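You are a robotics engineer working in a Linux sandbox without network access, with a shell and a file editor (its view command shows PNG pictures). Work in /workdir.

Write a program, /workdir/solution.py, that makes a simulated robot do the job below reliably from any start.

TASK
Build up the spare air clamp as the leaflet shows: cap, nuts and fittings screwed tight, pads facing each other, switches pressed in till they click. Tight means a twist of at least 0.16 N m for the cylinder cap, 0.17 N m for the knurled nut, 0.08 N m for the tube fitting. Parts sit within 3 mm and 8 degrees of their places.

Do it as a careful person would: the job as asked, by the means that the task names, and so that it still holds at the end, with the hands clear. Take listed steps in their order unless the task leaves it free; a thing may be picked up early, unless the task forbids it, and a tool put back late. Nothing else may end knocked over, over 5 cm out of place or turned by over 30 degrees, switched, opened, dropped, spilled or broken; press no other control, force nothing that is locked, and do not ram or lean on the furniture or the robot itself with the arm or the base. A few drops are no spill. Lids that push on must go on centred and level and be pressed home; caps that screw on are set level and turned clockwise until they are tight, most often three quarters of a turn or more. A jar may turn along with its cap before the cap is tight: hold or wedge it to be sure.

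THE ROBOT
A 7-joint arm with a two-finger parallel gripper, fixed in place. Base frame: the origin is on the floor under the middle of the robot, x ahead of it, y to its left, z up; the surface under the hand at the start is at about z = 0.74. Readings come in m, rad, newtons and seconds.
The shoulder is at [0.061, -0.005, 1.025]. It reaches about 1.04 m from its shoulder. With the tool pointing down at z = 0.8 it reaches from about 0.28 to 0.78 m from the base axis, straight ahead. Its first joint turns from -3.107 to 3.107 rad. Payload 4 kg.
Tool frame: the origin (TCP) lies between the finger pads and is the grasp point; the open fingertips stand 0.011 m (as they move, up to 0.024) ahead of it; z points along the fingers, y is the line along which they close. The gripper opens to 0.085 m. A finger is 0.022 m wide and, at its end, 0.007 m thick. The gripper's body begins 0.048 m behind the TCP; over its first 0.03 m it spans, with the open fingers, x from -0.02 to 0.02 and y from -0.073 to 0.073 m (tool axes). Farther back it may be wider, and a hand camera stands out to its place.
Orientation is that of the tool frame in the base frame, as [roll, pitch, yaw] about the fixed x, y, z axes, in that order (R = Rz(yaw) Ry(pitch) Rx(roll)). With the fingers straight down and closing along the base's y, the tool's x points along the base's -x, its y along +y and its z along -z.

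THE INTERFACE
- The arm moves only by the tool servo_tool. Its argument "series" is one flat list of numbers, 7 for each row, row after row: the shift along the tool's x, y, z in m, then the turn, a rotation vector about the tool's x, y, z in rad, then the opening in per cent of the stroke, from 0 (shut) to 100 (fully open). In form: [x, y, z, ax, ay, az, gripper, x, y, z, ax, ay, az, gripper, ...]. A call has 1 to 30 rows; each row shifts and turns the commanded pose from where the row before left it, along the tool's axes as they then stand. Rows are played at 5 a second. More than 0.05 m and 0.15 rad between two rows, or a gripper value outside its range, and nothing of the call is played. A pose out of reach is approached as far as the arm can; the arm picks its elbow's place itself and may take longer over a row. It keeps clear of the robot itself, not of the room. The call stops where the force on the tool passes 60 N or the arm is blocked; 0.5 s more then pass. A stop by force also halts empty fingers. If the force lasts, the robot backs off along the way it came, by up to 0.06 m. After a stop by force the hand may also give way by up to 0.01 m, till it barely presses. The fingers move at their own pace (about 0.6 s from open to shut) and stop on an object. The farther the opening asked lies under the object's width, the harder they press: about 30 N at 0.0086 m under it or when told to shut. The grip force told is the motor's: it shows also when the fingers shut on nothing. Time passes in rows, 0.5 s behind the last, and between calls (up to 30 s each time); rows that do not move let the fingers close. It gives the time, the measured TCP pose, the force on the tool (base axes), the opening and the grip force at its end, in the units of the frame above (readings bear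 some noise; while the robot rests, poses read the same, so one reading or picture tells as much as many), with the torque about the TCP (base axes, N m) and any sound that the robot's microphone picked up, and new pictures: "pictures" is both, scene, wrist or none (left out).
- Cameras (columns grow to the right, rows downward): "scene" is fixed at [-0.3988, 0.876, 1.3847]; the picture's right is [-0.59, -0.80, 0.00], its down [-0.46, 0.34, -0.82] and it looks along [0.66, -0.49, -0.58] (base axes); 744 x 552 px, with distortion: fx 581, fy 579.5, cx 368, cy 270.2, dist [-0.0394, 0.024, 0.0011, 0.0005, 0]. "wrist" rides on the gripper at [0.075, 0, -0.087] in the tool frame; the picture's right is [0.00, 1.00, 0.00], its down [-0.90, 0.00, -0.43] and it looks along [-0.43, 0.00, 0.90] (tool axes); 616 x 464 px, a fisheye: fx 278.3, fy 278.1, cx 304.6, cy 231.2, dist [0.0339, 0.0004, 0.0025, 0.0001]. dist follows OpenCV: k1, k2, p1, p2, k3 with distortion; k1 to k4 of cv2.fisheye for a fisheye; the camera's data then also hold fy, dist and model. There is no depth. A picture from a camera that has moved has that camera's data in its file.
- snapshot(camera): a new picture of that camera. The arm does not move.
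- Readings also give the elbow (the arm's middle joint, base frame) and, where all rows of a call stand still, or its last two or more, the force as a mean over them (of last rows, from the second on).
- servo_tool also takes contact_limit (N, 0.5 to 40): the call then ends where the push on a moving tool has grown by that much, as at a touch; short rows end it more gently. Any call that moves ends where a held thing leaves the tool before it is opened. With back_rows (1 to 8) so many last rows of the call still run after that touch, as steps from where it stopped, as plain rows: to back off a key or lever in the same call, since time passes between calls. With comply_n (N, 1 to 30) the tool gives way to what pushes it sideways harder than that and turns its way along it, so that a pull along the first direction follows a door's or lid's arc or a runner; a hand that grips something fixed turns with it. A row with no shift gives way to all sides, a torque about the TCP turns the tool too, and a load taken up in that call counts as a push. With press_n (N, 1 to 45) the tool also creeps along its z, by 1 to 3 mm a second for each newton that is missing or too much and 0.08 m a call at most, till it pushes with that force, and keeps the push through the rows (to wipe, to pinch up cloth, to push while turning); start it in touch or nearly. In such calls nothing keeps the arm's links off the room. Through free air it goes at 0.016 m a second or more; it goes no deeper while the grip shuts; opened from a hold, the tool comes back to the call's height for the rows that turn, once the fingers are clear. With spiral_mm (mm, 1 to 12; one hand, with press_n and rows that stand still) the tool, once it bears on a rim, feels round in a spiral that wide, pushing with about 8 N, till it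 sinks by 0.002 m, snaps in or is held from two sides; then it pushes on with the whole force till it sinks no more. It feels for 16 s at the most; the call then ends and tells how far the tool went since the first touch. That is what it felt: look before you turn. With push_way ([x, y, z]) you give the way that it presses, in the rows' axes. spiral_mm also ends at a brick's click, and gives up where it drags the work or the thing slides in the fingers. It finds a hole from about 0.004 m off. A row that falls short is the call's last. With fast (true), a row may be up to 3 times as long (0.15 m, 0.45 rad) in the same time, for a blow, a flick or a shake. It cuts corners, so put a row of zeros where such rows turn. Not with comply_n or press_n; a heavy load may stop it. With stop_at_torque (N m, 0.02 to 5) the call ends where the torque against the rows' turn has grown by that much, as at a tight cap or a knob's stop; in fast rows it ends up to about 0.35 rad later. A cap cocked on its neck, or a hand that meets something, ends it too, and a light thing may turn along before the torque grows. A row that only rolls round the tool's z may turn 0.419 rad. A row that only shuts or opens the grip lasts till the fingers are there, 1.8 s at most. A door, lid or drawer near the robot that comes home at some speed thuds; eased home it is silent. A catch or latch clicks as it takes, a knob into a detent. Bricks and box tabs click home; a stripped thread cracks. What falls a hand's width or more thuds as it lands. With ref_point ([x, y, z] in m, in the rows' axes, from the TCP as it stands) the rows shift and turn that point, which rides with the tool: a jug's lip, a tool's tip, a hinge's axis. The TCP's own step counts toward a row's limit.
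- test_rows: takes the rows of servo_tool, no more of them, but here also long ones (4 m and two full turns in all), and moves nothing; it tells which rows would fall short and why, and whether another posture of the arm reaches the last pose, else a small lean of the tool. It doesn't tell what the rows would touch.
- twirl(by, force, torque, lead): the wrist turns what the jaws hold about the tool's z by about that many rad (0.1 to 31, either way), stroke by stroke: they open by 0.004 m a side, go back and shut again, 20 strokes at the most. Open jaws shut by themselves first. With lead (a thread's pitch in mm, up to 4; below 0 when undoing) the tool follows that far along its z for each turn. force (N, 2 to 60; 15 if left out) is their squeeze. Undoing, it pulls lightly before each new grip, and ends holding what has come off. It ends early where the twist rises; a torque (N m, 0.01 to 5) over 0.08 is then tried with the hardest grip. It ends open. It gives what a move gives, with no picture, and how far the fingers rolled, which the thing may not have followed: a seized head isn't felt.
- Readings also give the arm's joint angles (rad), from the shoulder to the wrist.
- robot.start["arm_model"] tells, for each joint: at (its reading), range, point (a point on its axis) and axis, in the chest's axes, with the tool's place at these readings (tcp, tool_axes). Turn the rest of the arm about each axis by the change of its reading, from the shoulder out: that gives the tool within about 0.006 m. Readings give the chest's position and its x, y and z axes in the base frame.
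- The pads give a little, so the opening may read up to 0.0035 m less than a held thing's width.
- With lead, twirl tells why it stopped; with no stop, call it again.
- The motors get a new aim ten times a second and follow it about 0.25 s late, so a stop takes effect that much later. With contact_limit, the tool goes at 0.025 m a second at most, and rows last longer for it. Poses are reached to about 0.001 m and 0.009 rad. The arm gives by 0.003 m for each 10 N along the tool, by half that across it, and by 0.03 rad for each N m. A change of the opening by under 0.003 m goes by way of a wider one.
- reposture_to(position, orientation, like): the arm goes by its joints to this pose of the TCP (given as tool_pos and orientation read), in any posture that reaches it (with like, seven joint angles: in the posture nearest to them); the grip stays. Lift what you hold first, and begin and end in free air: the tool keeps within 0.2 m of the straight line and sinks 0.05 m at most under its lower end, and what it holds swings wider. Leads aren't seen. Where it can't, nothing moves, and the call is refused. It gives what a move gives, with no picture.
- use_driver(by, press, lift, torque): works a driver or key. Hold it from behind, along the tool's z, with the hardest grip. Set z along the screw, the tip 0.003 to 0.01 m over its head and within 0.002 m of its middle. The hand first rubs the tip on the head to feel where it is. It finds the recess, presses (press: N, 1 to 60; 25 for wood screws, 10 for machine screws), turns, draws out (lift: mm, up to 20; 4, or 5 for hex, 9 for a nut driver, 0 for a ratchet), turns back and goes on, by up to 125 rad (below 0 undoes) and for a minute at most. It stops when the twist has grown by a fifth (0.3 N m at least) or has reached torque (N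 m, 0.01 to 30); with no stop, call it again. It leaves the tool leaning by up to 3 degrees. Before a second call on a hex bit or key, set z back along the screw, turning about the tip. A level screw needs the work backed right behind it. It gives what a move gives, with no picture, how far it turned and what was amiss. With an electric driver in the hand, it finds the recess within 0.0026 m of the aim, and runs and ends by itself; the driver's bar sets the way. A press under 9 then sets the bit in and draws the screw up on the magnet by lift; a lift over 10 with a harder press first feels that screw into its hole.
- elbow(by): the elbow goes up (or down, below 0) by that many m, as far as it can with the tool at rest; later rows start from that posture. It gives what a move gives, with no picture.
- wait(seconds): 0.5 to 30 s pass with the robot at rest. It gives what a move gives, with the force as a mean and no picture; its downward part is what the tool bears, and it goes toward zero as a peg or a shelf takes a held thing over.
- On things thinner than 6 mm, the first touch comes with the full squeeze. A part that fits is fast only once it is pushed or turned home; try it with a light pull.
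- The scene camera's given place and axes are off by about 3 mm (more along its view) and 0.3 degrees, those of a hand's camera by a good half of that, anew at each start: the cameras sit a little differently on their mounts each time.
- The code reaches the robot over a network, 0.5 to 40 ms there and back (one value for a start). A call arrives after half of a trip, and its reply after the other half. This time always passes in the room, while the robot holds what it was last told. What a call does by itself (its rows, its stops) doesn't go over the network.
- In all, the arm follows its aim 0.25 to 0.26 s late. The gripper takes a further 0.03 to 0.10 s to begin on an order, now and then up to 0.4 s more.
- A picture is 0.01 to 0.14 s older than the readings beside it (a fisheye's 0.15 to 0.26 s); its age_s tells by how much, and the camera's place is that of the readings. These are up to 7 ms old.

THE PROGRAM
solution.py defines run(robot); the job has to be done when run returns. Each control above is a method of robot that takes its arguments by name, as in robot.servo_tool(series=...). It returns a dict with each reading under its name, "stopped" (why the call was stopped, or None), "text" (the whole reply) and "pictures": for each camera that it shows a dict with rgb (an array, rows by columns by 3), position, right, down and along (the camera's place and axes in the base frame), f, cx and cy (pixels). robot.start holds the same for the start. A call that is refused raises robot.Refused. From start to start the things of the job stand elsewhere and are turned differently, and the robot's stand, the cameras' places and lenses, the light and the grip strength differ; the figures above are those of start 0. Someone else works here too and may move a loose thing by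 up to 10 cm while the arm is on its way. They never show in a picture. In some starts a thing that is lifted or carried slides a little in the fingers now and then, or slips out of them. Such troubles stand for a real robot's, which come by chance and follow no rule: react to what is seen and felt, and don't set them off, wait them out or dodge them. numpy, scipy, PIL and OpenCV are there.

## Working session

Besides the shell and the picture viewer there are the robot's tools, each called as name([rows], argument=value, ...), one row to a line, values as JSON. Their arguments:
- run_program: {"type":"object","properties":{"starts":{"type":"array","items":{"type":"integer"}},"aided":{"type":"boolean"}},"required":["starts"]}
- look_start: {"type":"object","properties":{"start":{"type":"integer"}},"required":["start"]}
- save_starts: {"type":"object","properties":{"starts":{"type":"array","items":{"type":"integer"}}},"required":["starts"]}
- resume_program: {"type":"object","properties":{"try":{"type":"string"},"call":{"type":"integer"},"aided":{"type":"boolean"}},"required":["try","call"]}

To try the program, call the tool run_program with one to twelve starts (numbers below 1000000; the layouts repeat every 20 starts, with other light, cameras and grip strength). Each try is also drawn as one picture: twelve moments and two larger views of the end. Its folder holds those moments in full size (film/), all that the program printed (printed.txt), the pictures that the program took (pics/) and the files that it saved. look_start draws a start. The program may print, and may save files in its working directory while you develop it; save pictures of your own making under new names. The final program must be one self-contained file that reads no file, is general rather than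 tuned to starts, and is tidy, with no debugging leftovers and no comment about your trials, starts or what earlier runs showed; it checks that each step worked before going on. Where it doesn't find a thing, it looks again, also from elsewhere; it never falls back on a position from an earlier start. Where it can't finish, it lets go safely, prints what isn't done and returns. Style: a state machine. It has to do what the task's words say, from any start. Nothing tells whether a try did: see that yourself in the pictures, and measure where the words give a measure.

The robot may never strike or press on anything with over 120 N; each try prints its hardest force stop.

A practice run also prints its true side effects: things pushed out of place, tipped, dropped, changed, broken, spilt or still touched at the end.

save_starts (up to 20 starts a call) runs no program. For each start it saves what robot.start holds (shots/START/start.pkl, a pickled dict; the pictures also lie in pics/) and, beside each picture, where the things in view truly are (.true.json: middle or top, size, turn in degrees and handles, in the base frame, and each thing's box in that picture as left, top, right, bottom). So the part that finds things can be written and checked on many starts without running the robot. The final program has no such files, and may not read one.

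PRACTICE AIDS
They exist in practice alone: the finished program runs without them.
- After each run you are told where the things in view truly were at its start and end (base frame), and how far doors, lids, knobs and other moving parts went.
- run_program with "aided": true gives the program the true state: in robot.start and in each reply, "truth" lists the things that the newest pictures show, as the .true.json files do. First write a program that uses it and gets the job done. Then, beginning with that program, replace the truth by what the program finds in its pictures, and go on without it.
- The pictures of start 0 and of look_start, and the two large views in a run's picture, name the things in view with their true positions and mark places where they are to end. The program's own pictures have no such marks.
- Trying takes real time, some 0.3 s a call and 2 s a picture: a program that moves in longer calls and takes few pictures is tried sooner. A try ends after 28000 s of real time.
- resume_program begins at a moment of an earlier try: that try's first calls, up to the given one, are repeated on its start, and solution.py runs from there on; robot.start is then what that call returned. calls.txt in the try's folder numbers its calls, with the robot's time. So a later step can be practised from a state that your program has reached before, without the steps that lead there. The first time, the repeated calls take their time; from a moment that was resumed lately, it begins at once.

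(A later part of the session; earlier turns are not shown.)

```bash
cd /workdir; for s in 45 63 53 49; do echo == $s; grep -h "YAW" runs/029_start$s/printed.txt | cut -c7-; grep -v '^$' runs/029_start$s/printed.txt | grep -v '^ ' | grep -v '^[A-Z_]* ' ; done
```

```text
== 45
cylinder cap lim 0.29 stop False Tz 0.06 -> 81
cylinder cap lim 0.29 stop True Tz -0.13 -> 74
cylinder cap lim 0.29 stop True Tz -0.01 -> 72
cylinder cap after regrip 72 grip 20.9
cylinder cap after last stroke 0.49 72
cylinder cap undo 72 -20/73 -10/73 -7/72 -31/76 -23/81 -21/86 -14/91 -9/95 -1/100 -3/105 -1/110 0/115
cylinder cap redo 115 3/110 5/105 0/100 9/96 16/91 17/86 25/81 34/77 41/72 47/72 32/72 30/72
knurled nut lim 0.30 stop False Tz 0.06 -> 162
knurled nut lim 0.30 stop False Tz 0.01 -> 139
knurled nut lim 0.28 stop False Tz 0.11 -> 139
knurled nut lim 0.26 stop False Tz 0.05 -> 138
knurled nut lim 0.24 stop False Tz 0.14 -> 138
knurled nut lim 0.22 stop False Tz 0.13 -> 138
knurled nut lim 0.21 stop True Tz 0.05 -> 138
knurled nut lim 0.21 stop True Tz 0.04 -> 137
knurled nut after regrip 138 grip 20.8
knurled nut after last stroke 0.18 137
knurled nut undo 137 -10/137 -7/137 -6/138 -17/138 -15/141 -9/146 -11/151 -6/155 -7/160 -3/165 -3/169 -2/174
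knurled nut redo 174 0/169 11/165 8/161 13/156 7/152 11/149 10/146 10/142 25/139 7/139 15/139 6/139
tube fitting lim 0.16 stop True Tz -0.09 -> -96
tube fitting lim 0.16 stop True Tz -0.05 -> -96
tube fitting after regrip -97 grip 20.6
tube fitting after last stroke 0.16 -97
tube fitting undo -96 -14/-96 -12/-93 -13/-89 -10/-84 -8/-80 -6/-75 -5/-70 0/-65 0/-60 -3/-56 1/-51 0/-46
tube fitting redo -46 0/-51 -4/-55 -1/-60 0/-65 1/-70 5/-74 3/-79 10/-83 9/-88 10/-90 11/-95 18/-97
The air clamp is built up.
== 63
cylinder cap lim 0.29 stop False Tz 0.24 -> -5
cylinder cap lim 0.29 stop True Tz -0.14 -> -14
cylinder cap lim 0.29 stop True Tz -0.05 -> -15
cylinder cap after regrip -15 grip 21.0
cylinder cap after last stroke 0.42 -15
cylinder cap undo -15 -28/-10 -25/-5 -18/-1 -16/4 -7/9 -4/14 1/19 0/24 -3/28 -1/33 -1/38 -2/43
cylinder cap redo 43 2/38 2/34 -1/29 2/24 3/19 2/15 2/10 12/5 14/2 12/2 21/-3 24/-7
knurled nut lim 0.30 stop False Tz -0.04 -> 164
knurled nut lim 0.30 stop False Tz 0.08 -> 139
knurled nut lim 0.28 stop False Tz 0.18 -> 138
knurled nut lim 0.26 stop False Tz 0.18 -> 138
knurled nut lim 0.24 stop False Tz 0.17 -> 138
knurled nut lim 0.22 stop True Tz 0.03 -> 137
knurled nut lim 0.22 stop True Tz 0.04 -> 137
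knurled nut after regrip 137 grip 21.9
knurled nut after last stroke 0.15 137
knurled nut undo 137 -20/138 -16/143 -13/147 -9/152 -10/157 3/161 -7/166 -6/171 -1/175 2/180 2/-176 -2/-171
knurled nut redo -171 4/-175 2/-180 -4/176 -1/171 6/166 4/162 6/158 12/154 10/150 17/147 14/143 19/141
tube fitting lim 0.16 stop False Tz 0.17 -> 170
tube fitting lim 0.16 stop False Tz 0.13 -> 167
tube fitting lim 0.14 stop True Tz -0.14 -> 171
tube fitting lim 0.14 stop True Tz -0.11 -> 170
tube fitting after regrip 170 grip 22.1
tube fitting after last stroke 0.13 167
tube fitting undo 167 -13/171 -12/176 -7/-179 -4/-174 -8/-170 -2/-165 1/-160 -4/-155 -2/-151 -2/-146 1/-141 -2/-136
tube fitting redo -136 0/-141 4/-146 -1/-151 1/-156 -1/-160 0/-165 3/-170 4/-174 10/-179 10/177 11/174 14/171
The air clamp is built up.
== 53
cylinder cap lim 0.29 stop True Tz -0.26 -> -14
cylinder cap lim 0.29 stop True Tz -0.21 -> -19
cylinder cap after regrip -19 grip 43.4
cylinder cap after last stroke 0.8 -19
cylinder cap undo -19 -26/-15 -26/-10 -17/-5 -13/0 -5/5 1/9 -4/14 -3/19 3/24 -2/29 0/33 1/38
cylinder cap redo 38 1/33 6/29 0/24 0/19 5/15 6/10 7/5 13/0 22/-4 20/-9 26/-14 27/-18
knurled nut lim 0.30 stop False Tz 0.09 -> -120
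knurled nut lim 0.30 stop True Tz -0.16 -> -146
knurled nut lim 0.30 stop False Tz 0.01 -> -154
knurled nut lim 0.28 stop True Tz -0.18 -> -154
knurled nut after regrip -154 grip 43.4
knurled nut after last stroke 0.33 -154
knurled nut undo -154 -13/-150 -30/-146 -25/-141 -17/-136 -5/-131 -4/-126 -8/-121 -3/-116 -1/-112 1/-107 0/-102 -5/-97
knurled nut redo -97 0/-102 3/-106 2/-111 5/-116 8/-121 11/-125 11/-128 9/-131 21/-135 23/-139 28/-142 33/-145
tube fitting lim 0.16 stop True Tz -0.11 -> -73
tube fitting lim 0.16 stop True Tz -0.05 -> -70
tube fitting after regrip -70 grip 43.3
tube fitting after last stroke 0.24 -73
tube fitting undo -73 -13/-68 -13/-64 -9/-59 -4/-54 -6/-50 -2/-45 -1/-40 0/-35 0/-31 1/-26 -1/-21 -1/-16
tube fitting redo -16 0/-21 0/-26 -3/-30 1/-35 -2/-40 5/-44 2/-49 5/-54 8/-59 17/-63 11/-68 21/-73
The air clamp is built up.
== 49
cylinder cap lim 0.29 stop True Tz -0.29 -> 113
cylinder cap lim 0.29 stop True Tz -0.32 -> 115
cylinder cap after regrip 115 grip 29.7
cylinder cap after last stroke 0.38 110
cylinder cap undo 110 -32/114 -25/119 -8/124 -12/129 -5/134 1/139 -2/144 0/148 -1/153 1/158 -3/163 -8/168
cylinder cap redo 168 0/163 4/158 -2/153 3/149 3/144 4/139 9/134 11/130 22/125 23/120 24/116 27/111
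knurled nut lim 0.30 stop False Tz 0.04 -> -90
knurled nut lim 0.30 stop True Tz -0.09 -> -112
knurled nut lim 0.30 stop True Tz 0.02 -> -114
knurled nut after regrip -114 grip 29.9
knurled nut after last stroke 0.12 -114
knurled nut undo -114 -16/-114 -25/-112 -16/-106 -12/-102 -10/-97 -4/-92 -8/-87 -4/-82 -1/-78 -3/-73 1/-68 -6/-63
knurled nut redo -63 -1/-68 1/-72 -1/-77 3/-81 6/-86 11/-91 15/-95 19/-99 18/-102 24/-106 23/-109 30/-113
tube fitting lim 0.16 stop True Tz 0.04 -> -31
tube fitting lim 0.16 stop True Tz -0.11 -> -29
tube fitting after regrip -29 grip 29.8
tube fitting after last stroke 0.17 -31
tube fitting undo -31 -13/-26 -9/-22 -6/-17 -4/-12 -5/-7 0/-3 3/2 -3/7 -2/11 -3/16 -3/21 0/26
tube fitting redo 26 3/21 1/16 3/11 3/7 0/2 0/-3 3/-8 4/-12 12/-17 12/-22 12/-26 15/-31
The air clamp is built up.
```

```bash
cd /workdir; for s in 45 63 53 49; do echo == $s; grep -v '^$' runs/029_start$s/printed.txt | awk '/^RELEASE reed/{p=1} /^CHECK/{p=0} p' | grep -n "heard\|PRESS\|TOUCH\|RELEASE" | cut -c1-170; done
```

```text
== 45
1:RELEASE reed switch t650
15:    t660 n1 p[45.  18.7 78.3] foot[38.9 18.8 31. ] e[ 0.4 -0.7  0.4] F[-0.4, -0.4, -0.7] Tz-0.02 o9.2/21.9 heard: pop
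19:PRESS reed switch t664
23:    t673 n15 p[45.7 19.  83. ] e[ 0.3  0.2 -0. ] F[0.1, 0.0, 0.4] Tz-0.01 o0.2/15.7 heard: snap | stopped in row 15: TOUCH
25:RELEASE reed switch t703
36:    t711 n1 p[ 45.9 -18.5  77.3] foot[ 39.1 -18.5  29.2] e[-0.  -0.1 -0.4] F[1.2, -0.2, -0.2] Tz-0.01 o9.3/20.6 heard: pop
40:PRESS reed switch t714
44:    t723 n15 p[ 44.9 -18.4  83. ] e[-0.3  0.3 -0. ] F[-0.6, -0.3, 1.8] Tz0.02 o0.0/11.1 heard: snap | stopped in row 15: TOUCH
== 63
1:RELEASE reed switch t665
12:    t673 n1 p[45.4 18.7 75.4] foot[38.6 18.6 27.4] e[ 0.2  0.8 -1.4] F[2.7, 0.9, -0.2] Tz0.03 o9.1/21.9 heard: pop
16:PRESS reed switch t677
20:    t685 n15 p[45.9 18.9 82.9] e[ 0.5  0.5 -0. ] F[-0.9, -0.4, 1.4] Tz-0.02 o0.0/12.1 heard: snap | stopped in row 14: TOUCH
22:RELEASE reed switch t716
25:    t718 n1 p[ 45.4 -18.9  76.3] foot[ 38.4 -19.   28. ] e[ 0.1  0.5 -0.2] F[0.4, -1.0, 0.0] Tz0.01 o9.3/22.3 heard: pop
29:PRESS reed switch t722
33:    t730 n15 p[ 45.4 -17.7  82.8] e[ 0.3  1.3 -0. ] F[-1.9, -0.2, 1.2] Tz0.01 o0.0/11.9 heard: snap | stopped in row 14: TOUCH
== 53
1:RELEASE reed switch t626
11:    t633 n1 p[46.2 19.4 74.7] foot[38.7 19.4 26.4] e[-0.4  0.5 -2.2] F[1.3, -2.3, -1.8] Tz0.05 o9.1/43.8 heard: pop
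15:PRESS reed switch t637
19:    t645 n15 p[45.5 18.9 82.8] e[-0.4  0.8 -0. ] F[0.7, -0.9, 0.9] Tz-0.02 o0.1/34.0 heard: snap | stopped in row 14: TOUCH
21:RELEASE reed switch t676
32:    t684 n1 p[ 45.8 -19.   78. ] foot[ 39.2 -18.9  29.8] e[0.3 0.5 0.9] F[0.0, -0.2, -1.6] Tz-0.01 o8.9/43.5 heard: pop
36:PRESS reed switch t687
40:    t696 n15 p[ 45.7 -17.1  82.8] e[-0.4  0.7 -0. ] F[-0.4, -1.0, 1.5] Tz0.0 o0.1/34.2 heard: snap | stopped in row 14: TOUCH
== 49
1:RELEASE reed switch t634
15:    t644 n1 p[45.1 18.6 79.3] foot[39.8 18.5 31.3] e[-1.   0.5  0.1] F[-1.9, -0.2, 0.2] Tz0.0 o8.9/29.9 heard: pop
19:PRESS reed switch t648
23:    t657 n15 p[43.5 19.5 83.3] e[-1.5  0.6 -0. ] F[0.4, -1.0, 2.6] Tz0.03 o0.0/20.6 heard: snap | stopped in row 15: TOUCH
25:RELEASE reed switch t688
32:    t694 n1 p[ 44.8 -18.5  75.1] foot[ 39.6 -18.6  28.1] e[-0.6 -0.1  1.2] F[0.0, -0.6, -0.1] Tz0.0 o9.2/30.0 heard: pop
36:PRESS reed switch t699
40:    t708 n15 p[ 44.6 -19.1  82.8] e[-0.3  0.1 -0. ] F[0.4, -0.8, 0.5] Tz0.0 o0.4/24.2 heard: snap | stopped in row 15: TOUCH
```

```bash
cd /workdir && ls && cat mk.sh && wc -l src/* && grep -n "def \|^class " src/p6_job.py
```

```text
dev
mk.sh
pics
runs
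shots
show.sh
solution.py
src
start0
sum.sh
sum2.sh
sum3.sh
v
#!/bin/bash
cd /workdir; if [ "$1" = final ]; then cat src/p*.py > solution.py; else cat src/p*.py dev/h.py $1 > solution.py; fi; python3 -c "import ast;ast.parse(open('/workdir/solution.py').read())"
  217 src/p0_core.py
  195 src/p1_things.py
  228 src/p2_view.py
  407 src/p3_find.py
  209 src/p4_arm.py
  322 src/p5_bench.py
  466 src/p6_job.py
 2044 total
14:class Setback(Exception):
18:class State(Enum):
41:class Job:
44:    def __init__(self, robot):
52:    def run(self):
59:    def step(self, state):
74:    def holding(self):
78:    def height(self):
83:    def lacking(self):
88:    def require(self, arrived=True):
94:    def travel(self, goal, width=None):
101:    def rise(self, by=HOVER):
106:    def let_go(self, push=0.0):
114:    def look_at_load(self):
120:    def look_from(self, spot, heading, height):
129:    def look_round(self, point):
134:    def look_at_seat(self, heights):
139:    def push_home(self):
146:    def on_thread(self, yaw):
152:    def regrip(self, to):
160:    def stroke(self, yaw, by, row):
168:    def new_goal(self):
177:    def lower_onto_goal(self):
188:    def find_clamp(self):
206:    def survey(self):
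227:    def examine(self):
248:    def inspect(self):
260:    def choose(self):
280:    def drag(self):
299:    def approach(self):
311:    def pick(self):
332:    def set_down(self):
344:    def align(self):
359:    def insert(self):
372:    def screw(self):
384:    def tighten(self):
399:    def release(self):
405:    def press(self):
417:    def check(self):
432:    def recover(self):
448:    def give_up(self):
460:    def park(self):
465:def run(robot):
```

```bash
cd /workdir && cat src/p6_job.py
```

```text
# ---------------------------------------------------------------- the job

# Places of the camera in the clamp's frame: x, y, heading and height. The first survey ends close over the clamp.
SURVEYS = ([(0.06, y, 180, 0.38) for y in (-0.24, 0, 0.24)]
           + [(-0.02, 0.04, -90, 0.25), (-0.02, -0.04, 90, 0.25), (0.05, 0, 180, 0.22)],
           [(x, y * np.sign(x), 180, 0.27) for x in (-0.08, 0.14) for y in (-0.3, -0.1, 0.1, 0.3)],
           [(x, y * np.sign(x), heading, 0.3) for x, heading in ((-0.12, 135), (0.1, 225))
            for y in (-0.36, -0.12, 0.12, 0.36)])
CLOSE_LOOKS = ((0.07, 0, 180), (-0.02, 0.08, 180), (-0.02, -0.08, 180), (-0.06, 0, 0), (0, 0.07, -90), (0, -0.07, 90))
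PECKS = [(0, 0)] + [(0.8 * np.cos(angle), 0.8 * np.sin(angle)) for angle in np.array((0, 180, 60, 240, 120, 300)) * DEG]
MOST_SETBACKS, MOST_STATES = 12, 120


class Setback(Exception):
    """A step didn't work out."""


class State(Enum):
    FIND_CLAMP = auto()
    SURVEY = auto()
    EXAMINE = auto()
    INSPECT = auto()
    CHOOSE = auto()
    DRAG = auto()
    APPROACH = auto()
    PICK = auto()
    SET_DOWN = auto()
    ALIGN = auto()
    INSERT = auto()
    SCREW = auto()
    TIGHTEN = auto()
    RELEASE = auto()
    PRESS = auto()
    CHECK = auto()
    RECOVER = auto()
    GIVE_UP = auto()
    PARK = auto()
    DONE = auto()


class Job:
    """The state machine. Each state is the method of its name, which returns the next state."""

    def __init__(self, robot):
        self.arm = Arm(robot)
        self.todo = [(kind, index) for kind in PARTS for index in range(len(kind.seats))]
        self.bench = self.frame = self.seat = self.grasp = self.load = self.failed = None
        self.surveys = self.setbacks = self.states = self.wound = 0
        self.first_views, self.views, self.doubtful, self.finds, self.examined = [], [], [], [], []
        self.seat_touched = False

    def run(self):
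        state = State.FIND_CLAMP
        while state is not State.DONE:
            state = self.step(state)
        left = ', '.join(f'{kind.name} {index + 1}' for kind, index in self.todo)
        print(f'Not done: {left}.' if left else 'The air clamp is built up.')

    def step(self, state):
        ending = state in (State.GIVE_UP, State.PARK)
        self.states += 1
        if not ending and (self.setbacks > MOST_SETBACKS or self.states > MOST_STATES):
            return State.GIVE_UP
        try:
            return getattr(self, state.name.lower())()
        except (Setback, self.arm.robot.Refused, ValueError, cv2.error) as trouble:
            print(f'{state.name.lower()}: {trouble}')
            self.setbacks, self.failed = self.setbacks + 1, state
            return State.DONE if ending else State.RECOVER

    # ------------------------------------------------------------ helpers

    @property
    def holding(self):
        return -4.5 * MM < self.arm.opening - self.grasp.grip.width < 2.5 * MM

    @property
    def height(self):
        """How high the foot of the load is over the table, in mm."""
        return ((self.arm.tool @ self.load.pose)[2, 3] - TABLE) / MM

    @property
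    def lacking(self):
        """Whether fewer parts of the present kind are known than are still to be fitted."""
        kind = self.todo[0][0]
        return sum(thing.kind is kind for thing in self.bench.loose) < sum(other is kind for other, _ in self.todo)

    def require(self, arrived=True):
        if self.load and not self.holding:
            raise Setback(f'the {self.load.kind.name} has left the fingers')
        if not arrived or self.arm.tangled:
            raise Setback('the arm did not get there as planned')

    def travel(self, goal, width=None):
        arm = self.arm
        path = self.bench.route(arm.aim, arm.roll, goal, max(width or 0, arm.opening), self.load)
        if path is None:
            raise Setback('there is no free way')
        self.require(arm.follow(path, width))

    def rise(self, by=HOVER):
        """Goes straight up, gently at first."""
        first = raised(self.arm.aim, min(by, 30 * MM))
        return self.arm.follow(between(self.arm.aim, first, 8 * MM) + between(first, raised(self.arm.aim, by), 20 * MM))

    def let_go(self, push=0.0):
        """Opens a little, aiming no deeper than push, and rises."""
        arm = self.arm
        arm.shift(UP * (max(0, arm.tool[2, 3] - arm.aim[2, 3]) - push))
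        arm.grip(arm.opening + 8 * MM)
        self.load = None
        self.rise()

    def look_at_load(self):
        view = self.arm.look()
        self.require()
        self.load = locate_load(view, self.arm.tool, self.load, self.bench.bodies())
        return view

    def look_from(self, spot, heading, height):
        """A view of a spot from above, with the heading given in the clamp's frame. None if there is no way there."""
        arm = self.arm
        place = lookout(spot, yaw_of(self.frame) + heading * DEG, height)
        path = place is not None and self.bench.route(arm.aim, arm.roll, place, STROKE)
        arrived = path and arm.follow(path, STROKE)
        self.require()
        return arm.look() if arrived else None

    def look_round(self, point):
        """Up to four close views of a point."""
        views = (self.look_from(point + self.frame[:3, :3] @ (x, y, 0), heading, 0.18) for x, y, heading in CLOSE_LOOKS)
        return list(islice(filter(None, views), 4))

    def look_at_seat(self, heights):
        """The part on its seat, sought from two sides, or None."""
        views = filter(None, (self.look_from(self.seat.pose[:3, 3], heading, 0.2) for heading in (150, 210)))
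        return next(filter(None, (self.bench.on_seat(view, self.seat, heights) for view in views)), None)

    def push_home(self):
        """Pushes the load down into its seat. Tells whether it was stopped where it should be."""
        kind = self.seat.kind
        self.arm.shift(UP * min(0, kind.home - 4.5 - self.height) * MM, 1.2 * MM, contact_limit=kind.push)
        self.require()
        return self.arm.clicked if kind is SWITCH else kind.seated - 2.5 < self.height < kind.home + kind.slack

    def on_thread(self, yaw):
        """The tool's pose that holds the part at this yaw, as far down its thread as it has been turned."""
        kind = self.seat.kind
        height = max(kind.seated, kind.home - kind.thread.lead * self.wound / (2 * np.pi))
        return tool_for(self.seat.at(height, yaw), kind.grips[0])

    def regrip(self, to):
        """Steps that open the fingers, centre them on the thread, roll back to this yaw and shut."""
        aim = self.arm.aim
        yaw = wrap(tilt_and_heading(aim)[1] - tilt_and_heading(self.on_thread(0))[1])
        back = [self.on_thread(way) for way in np.linspace(yaw, to, int(abs(to - yaw) / 0.41) + 2)[1:]]
        wide = self.seat.kind.grips[0].width + 8 * MM
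        return [(T, wide) for T in [aim, *between(aim, self.on_thread(yaw), 10 * MM), *back]] + [(back[-1], 0)]

    def stroke(self, yaw, by, row):
        """Steps that turn the part clockwise from this yaw, which counts as turned."""
        count, steps = int(np.ceil(by / row)), []
        for i in range(count):
            self.wound += by / count
            steps.append((self.on_thread(yaw - by * (i + 1) / count), 0))
        return steps

    def new_goal(self):
        """A free place to set the load down, upright if its hold allows."""
        thing = Thing.of(self.load.kind, self.arm.tool @ self.load.pose)
        spots = self.bench.spots(thing)
        goals = self.bench.goals(thing, self.load.pose, self.grasp.grip.width, thing.kind.rests, spots)
        self.grasp.goal = next(goals, None)
        if self.grasp.goal is None:
            raise Setback(f'there is no place to set the {thing.kind.name} down')

    def lower_onto_goal(self):
        target = self.grasp.goal.pose @ inverse(self.load.pose)
        self.travel(raised(target, HOVER))
        self.arm.descend(target, ((25, 10), (8, 4), (-3, 1.2)), 3)
        self.require()
        self.doubtful = [self.grasp.goal.settled]
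        self.bench.loose += self.doubtful
        self.let_go()

    # ------------------------------------------------------------ finding

    def find_clamp(self):
        arm = self.arm
        picture = arm.robot.start['pictures']['scene']
        clamp = find_clamp(View(picture, place_of(picture)))
        if arm.tangled or arm.reply['joint angles'][1] < 0:
            arm.unfold()
        for bearing in np.array((0, 40, 80, -40, -80)) * DEG:
            if clamp:
                break
            spot = (*SHOULDER[:2], TABLE) + turn(UP * bearing) @ (0.55, 0, 0)
            arm.follow(between(arm.aim, lookout(spot, bearing + np.pi, 0.48), 40 * MM, arm.roll), STROKE)
            clamp = find_clamp(arm.look()) or find_clamp(arm.look('scene'))
        if clamp is None:
            print('The clamp body is nowhere to be seen.')
            return State.DONE
        self.bench, self.frame = Bench(clamp), clamp.pose
        return State.SURVEY

    def survey(self):
        arm, bench = self.arm, self.bench
        places = SURVEYS[self.surveys % len(SURVEYS)]
        self.surveys += 1
        views = list(filter(None, (self.look_from(apply(self.frame, (x, y, 0)), *way) for x, y, *way in places)))
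        if len(views) < 2:
            raise Setback('the bench could not be looked over')
        if not self.first_views:
            clamp, mount = calibrate(views, bench.clamp)
            if clamp.score < 0.35:
                raise Setback('the clamp body is not seen clearly')
            bench.clamp, arm.camera = clamp, arm.camera @ mount
            views = [view.corrected(mount) for view in views]
        new = bench.take_stock(views, [RACK] + [kind for kind, _ in self.todo], 0.33 + 0.04 * min(self.surveys, 3))
        if not self.first_views:
            self.first_views = views
            return State.CHOOSE
        self.views = [view.against(self.first_views) for view in views]
        self.doubtful = [thing for thing in new if thing.kind is self.todo[0][0]]
        return State.EXAMINE

    def examine(self):
        """Makes sure how a part lies that has fallen or been turned over, and seeks one that isn't found yet."""
        bench, kind = self.bench, self.todo[0][0]
        bench.loose = [thing for thing in bench.loose if thing not in self.doubtful]
        places = [(thing.middle, thing) for thing in self.doubtful]
        if self.views and self.lacking:
            places += [(point, None) for point in bench.sightings(self.views, kind)]
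        self.finds = []
        for point, expected in places:
            if not self.lacking or any(length(point - thing.middle) < 25 * MM for thing in self.finds):
                continue
            views = self.look_round(point) + self.views
            if thing := len(views) > 1 and bench.identify(views, kind, point, expected):
                self.finds.append(thing)
                self.examined.append(thing)
                if self.seat.may_hold(thing):
                    self.seat_touched = True
                    return State.INSPECT
                bench.loose += [thing] if thing.score > (0.4 if expected else 0.55) else []
        return State.INSPECT if self.lacking else State.CHOOSE

    def inspect(self):
        """A part that is still missing may have come to rest in its seat. If not, the best poor find is tried."""
        kind = self.todo[0][0]
        heights = {kind.seated} if kind is SPRING else {kind.seated, kind.home}
        seen = self.seat_touched and self.look_at_seat(heights)
        self.seat_touched = False
        if seen and kind is SPRING:
            return State.CHECK
        poor = sorted((thing for thing in self.finds if thing not in self.bench.loose), key=lambda thing: thing.score)
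        self.bench.loose += [seen] if seen else poor[-1:]
        return State.CHOOSE

    def choose(self):
        if not self.todo:
            return State.PARK
        kind, index = self.todo[0]
        self.seat = self.bench.seat(kind, index)
        things = [thing for thing in self.bench.loose if thing.kind is kind]
        self.doubtful = [thing for thing in things if not thing.upright and thing not in self.examined]
        if self.doubtful:
            return State.EXAMINE
        urgent = list(filter(self.seat.bears, things)) or [thing for thing in things if thing in self.examined]
        self.grasp = self.bench.choose(urgent or things, self.seat)
        if self.grasp and not (self.lacking and self.surveys < len(SURVEYS)):
            return State.PICK if self.grasp.thing in self.examined else State.APPROACH
        self.setbacks += 1
        if self.lacking:
            print(f'A {kind.name} is missing; looking again.')
            return State.SURVEY
        self.doubtful = (urgent or things)[:1]
        return State.DRAG if self.doubtful[0] in self.examined else State.EXAMINE

    def drag(self):
        """Draws a part that the fingers can't get round into the open."""
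        arm, bench, thing = self.arm, self.bench, self.doubtful[0]
        way = bench.drag(thing)
        if way is None:
            raise Setback(f'the {thing.kind.name} is out of reach')
        tool, shift = way
        self.travel(raised(tool, HOVER), 0)
        bench.loose.remove(thing)
        self.surveys, self.views = 0, []
        self.require(arm.descend(tool, ((30, 10), (6, 4)), 4))
        arm.shift(-UP * 9 * MM, 1.2 * MM, contact_limit=3)
        arm.shift(shift, 3 * MM, press_n=5)
        arm.aim = arm.tool
        self.require(self.rise())
        return State.SURVEY

    # ------------------------------------------------------------ fetching

    def approach(self):
        expected = self.grasp.thing
        self.travel(raised(self.grasp.tool, HOVER), self.grasp.opening)
        thing = self.bench.refresh(self.arm.look(), expected.middle, expected)
        if thing is None:
            print(f'The {expected.kind.name} is not where it was; looking again.')
            return State.SURVEY
        self.grasp = self.bench.choose([thing], self.seat) if thing.upright else None
        if self.grasp is None:
            return State.CHOOSE
        return State.PICK if length(thing.middle - expected.middle) < 8 * MM else State.APPROACH

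    def pick(self):
        arm, grasp, thing = self.arm, self.grasp, self.grasp.thing
        self.travel(raised(grasp.tool, HOVER), grasp.opening)
        self.bench.loose.remove(thing)
        self.surveys, self.views = 0, []
        self.require(arm.descend(grasp.tool, ((30, 10), (10, 5), (3, 2), (0, 1.5)), 6))
        arm.grip(0)
        if not self.holding:
            raise Setback(f'the fingers missed the {thing.kind.name}')
        if thing.kind is SWITCH and not grasp.goal and abs(arm.opening - grasp.grip.width) > 1.1 * MM:
            self.bench.loose.append(Thing.of(SWITCH, thing.pose @ flat(0, 0, 0, np.pi / 2)))
            self.let_go()
            return State.CHOOSE
        off = inverse(arm.tool) @ grasp.tool
        self.load = Thing.of(thing.kind, pose(off[:3, 3] * (1, 0, 1), turn(turn_of(off[:3, :3]) * LEFT)) @ grasp.hold)
        self.seat_touched = True
        if self.seat.bears(thing) and self.push_home():
            return State.SCREW if thing.kind.thread else State.RELEASE
        self.require(self.rise())
        return State.SET_DOWN if grasp.goal else State.ALIGN

    def set_down(self):
        goal = self.grasp.goal
        self.travel(raised(goal.pose @ inverse(self.load.pose), HOVER))
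        self.bench.refresh(self.look_at_load(), goal.middle)
        if self.bench.room(goal.pose @ inverse(self.load.pose), self.arm.opening + 8 * MM, self.load) < 4 * MM:
            self.new_goal()
            return State.SET_DOWN
        self.lower_onto_goal()
        return State.CHOOSE if self.grasp.thing.upright and goal.upright else State.EXAMINE

    # ------------------------------------------------------------ fitting

    def align(self):
        bench, (kind, index) = self.bench, self.todo[0]
        at_rim = self.seat.at(kind.rim) @ inverse(self.load.pose)
        hovers = [raised(at_rim, by * MM) for by in range(18, 100, 8)]
        self.travel(next((T for T in hovers if bench.room(T, self.arm.opening, self.load) > ROOM + 2 * MM), hovers[-1]))
        view = self.look_at_load()
        if kind is PAD:
            jaw = bench.fitted[JAW, index]
            cover = [*bench.bodies(jaw), Body(kind.shape, self.arm.tool @ self.load.pose)]
            seen = settle([view], jaw, cover, (3, 2, 1.5, 1.2))
            if seen.score > 0.35:
                bench.fitted[JAW, index] = seen
            self.seat = bench.seat(kind, index)
        return State.INSERT

    def insert(self):
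        arm, seat, kind = self.arm, self.seat, self.seat.kind
        start = kind.rim + 2
        for peck in PECKS:
            target = pose((*np.multiply(peck, MM), 0)) @ seat.at(start) @ inverse(self.load.pose)
            arm.descend(target, ((10, 6), (5, 1.5), (2, 1), (0, 1))[any(peck):], kind.push, self.load.pose[:3, 3])
            self.require()
            if self.push_home():
                return State.SCREW if kind.thread else State.RELEASE
            start = min(self.height + 2, kind.rim + 2)
            arm.shift(UP * 8 * MM, 2 * MM)
        raise Setback(f'the {kind.name} does not slide in')

    def screw(self):
        """Runs the part down its thread, stroke by stroke, till little more than the last twist is left."""
        arm, seat, thread = self.arm, self.seat, self.seat.kind.thread
        self.wound = seat.first_stroke
        self.require(arm.follow([shifted(turned(arm.aim, -UP * self.wound * u, seat.pose[:3, 3]), -UP * u * 1.2 * MM)
                                 for u in np.linspace(0, 1, 6)[1:]]))
        while (left := 2 * np.pi * thread.turns - 1.0 - self.wound) > 0.1:
            self.require(arm.play(self.regrip(seat.arc) + self.stroke(seat.arc, min(2 * seat.arc, left), 0.41)))
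            if arm.reply['ft_torque'][2] > thread.tight + 0.06:
                break
        return State.TIGHTEN

    def tighten(self):
        """Turns on till the twist has stopped two strokes. A grip that slips is asked for less, but always enough."""
        arm, tight, arc = self.arm, self.seat.kind.thread.tight, min(self.seat.arc, 0.5)
        stops = 0
        for slipped in range(18):
            self.require(arm.play(self.regrip(arc)))
            twist = max(tight + 0.04, 1.6 * tight + 0.03 - 0.02 * max(0, slipped - stops - 1))
            arrived = arm.play(self.stroke(arc, 2 * arc, 0.15), stop_at_torque=twist)
            stopped = 'torque grew' in arm.reply['text']
            self.require(arrived or stopped)
            stops += stopped
            if stops == 2:
                return State.RELEASE
        raise Setback(f'the {self.seat.kind.name} does not get tight')

    def release(self):
        """A switch is let go under a light push, as a pull would unlatch it."""
        switch = self.seat.kind is SWITCH
        self.let_go(3 * MM * switch)
        return State.PRESS if switch and not self.arm.clicked else State.CHECK

    def press(self):
        """Presses a switch that has popped out of its latch back in, with the shut fingertips."""
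        arm = self.arm
        over = shifted(self.seat.pose @ inverse(self.grasp.hold), UP * 14 * MM)
        arm.grip(0)
        self.require(arm.descend(over, ((10, 8), (0, 2)), 6))
        arm.shift(-UP * 18 * MM, 1.2 * MM, contact_limit=15)
        self.require(self.rise())
        if not arm.clicked:
            raise Setback('the reed switch does not click')
        return State.CHECK

    def check(self):
        kind, heights = self.seat.kind, [self.seat.kind.seated]
        seen = self.bench.on_seat(self.arm.look(), self.seat, heights)
        if not self.seat.is_filled_by(seen):
            seen = self.look_at_seat(heights)
        if not self.seat.is_filled_by(seen):
            raise Setback(f'the {kind.name} is not seen in its place')
        T = shifted(seen.pose, UP * (self.seat.pose - seen.pose)[2, 3]) if kind is JAW else self.seat.pose
        self.bench.fitted[self.todo.pop(0)] = Thing.of(kind, T)
        self.setbacks = self.states = 0
        self.seat_touched = self.arm.clicked = False
        return State.CHOOSE

    # ------------------------------------------------------------ ending

    def recover(self):
        """Gets the hand free and up. A part that is still held is taken back to the table for a new grip."""
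        arm = self.arm
        arm.rest()
        if self.load and (not self.holding or self.failed in (State.SCREW, State.TIGHTEN)):
            self.load = None
        if not self.load:
            arm.grip(min(max(arm.width, arm.opening + 8 * MM), STROKE))
        self.rise(max(0, TABLE + 0.15 - arm.aim[2, 3]))
        if arm.tangled:
            arm.unfold()
        if not self.load:
            return State.SURVEY if self.bench else State.FIND_CLAMP
        self.new_goal()
        return State.SET_DOWN

    def give_up(self):
        """Sets down what the hand holds: in a free place, or else on whatever lies below."""
        if self.load and self.holding:
            try:
                self.rise(max(0, TABLE + 0.15 - self.arm.aim[2, 3]))
                self.new_goal()
                self.lower_onto_goal()
            except Setback:
                self.arm.shift(UP * (TABLE - self.arm.aim[2, 3]), 4 * MM, contact_limit=3)
                self.let_go()
        return State.PARK

    def park(self):
        self.rise(max(0, TABLE + 0.25 - self.arm.aim[2, 3]))
        return State.DONE


def run(robot):
    Job(robot).run()
```

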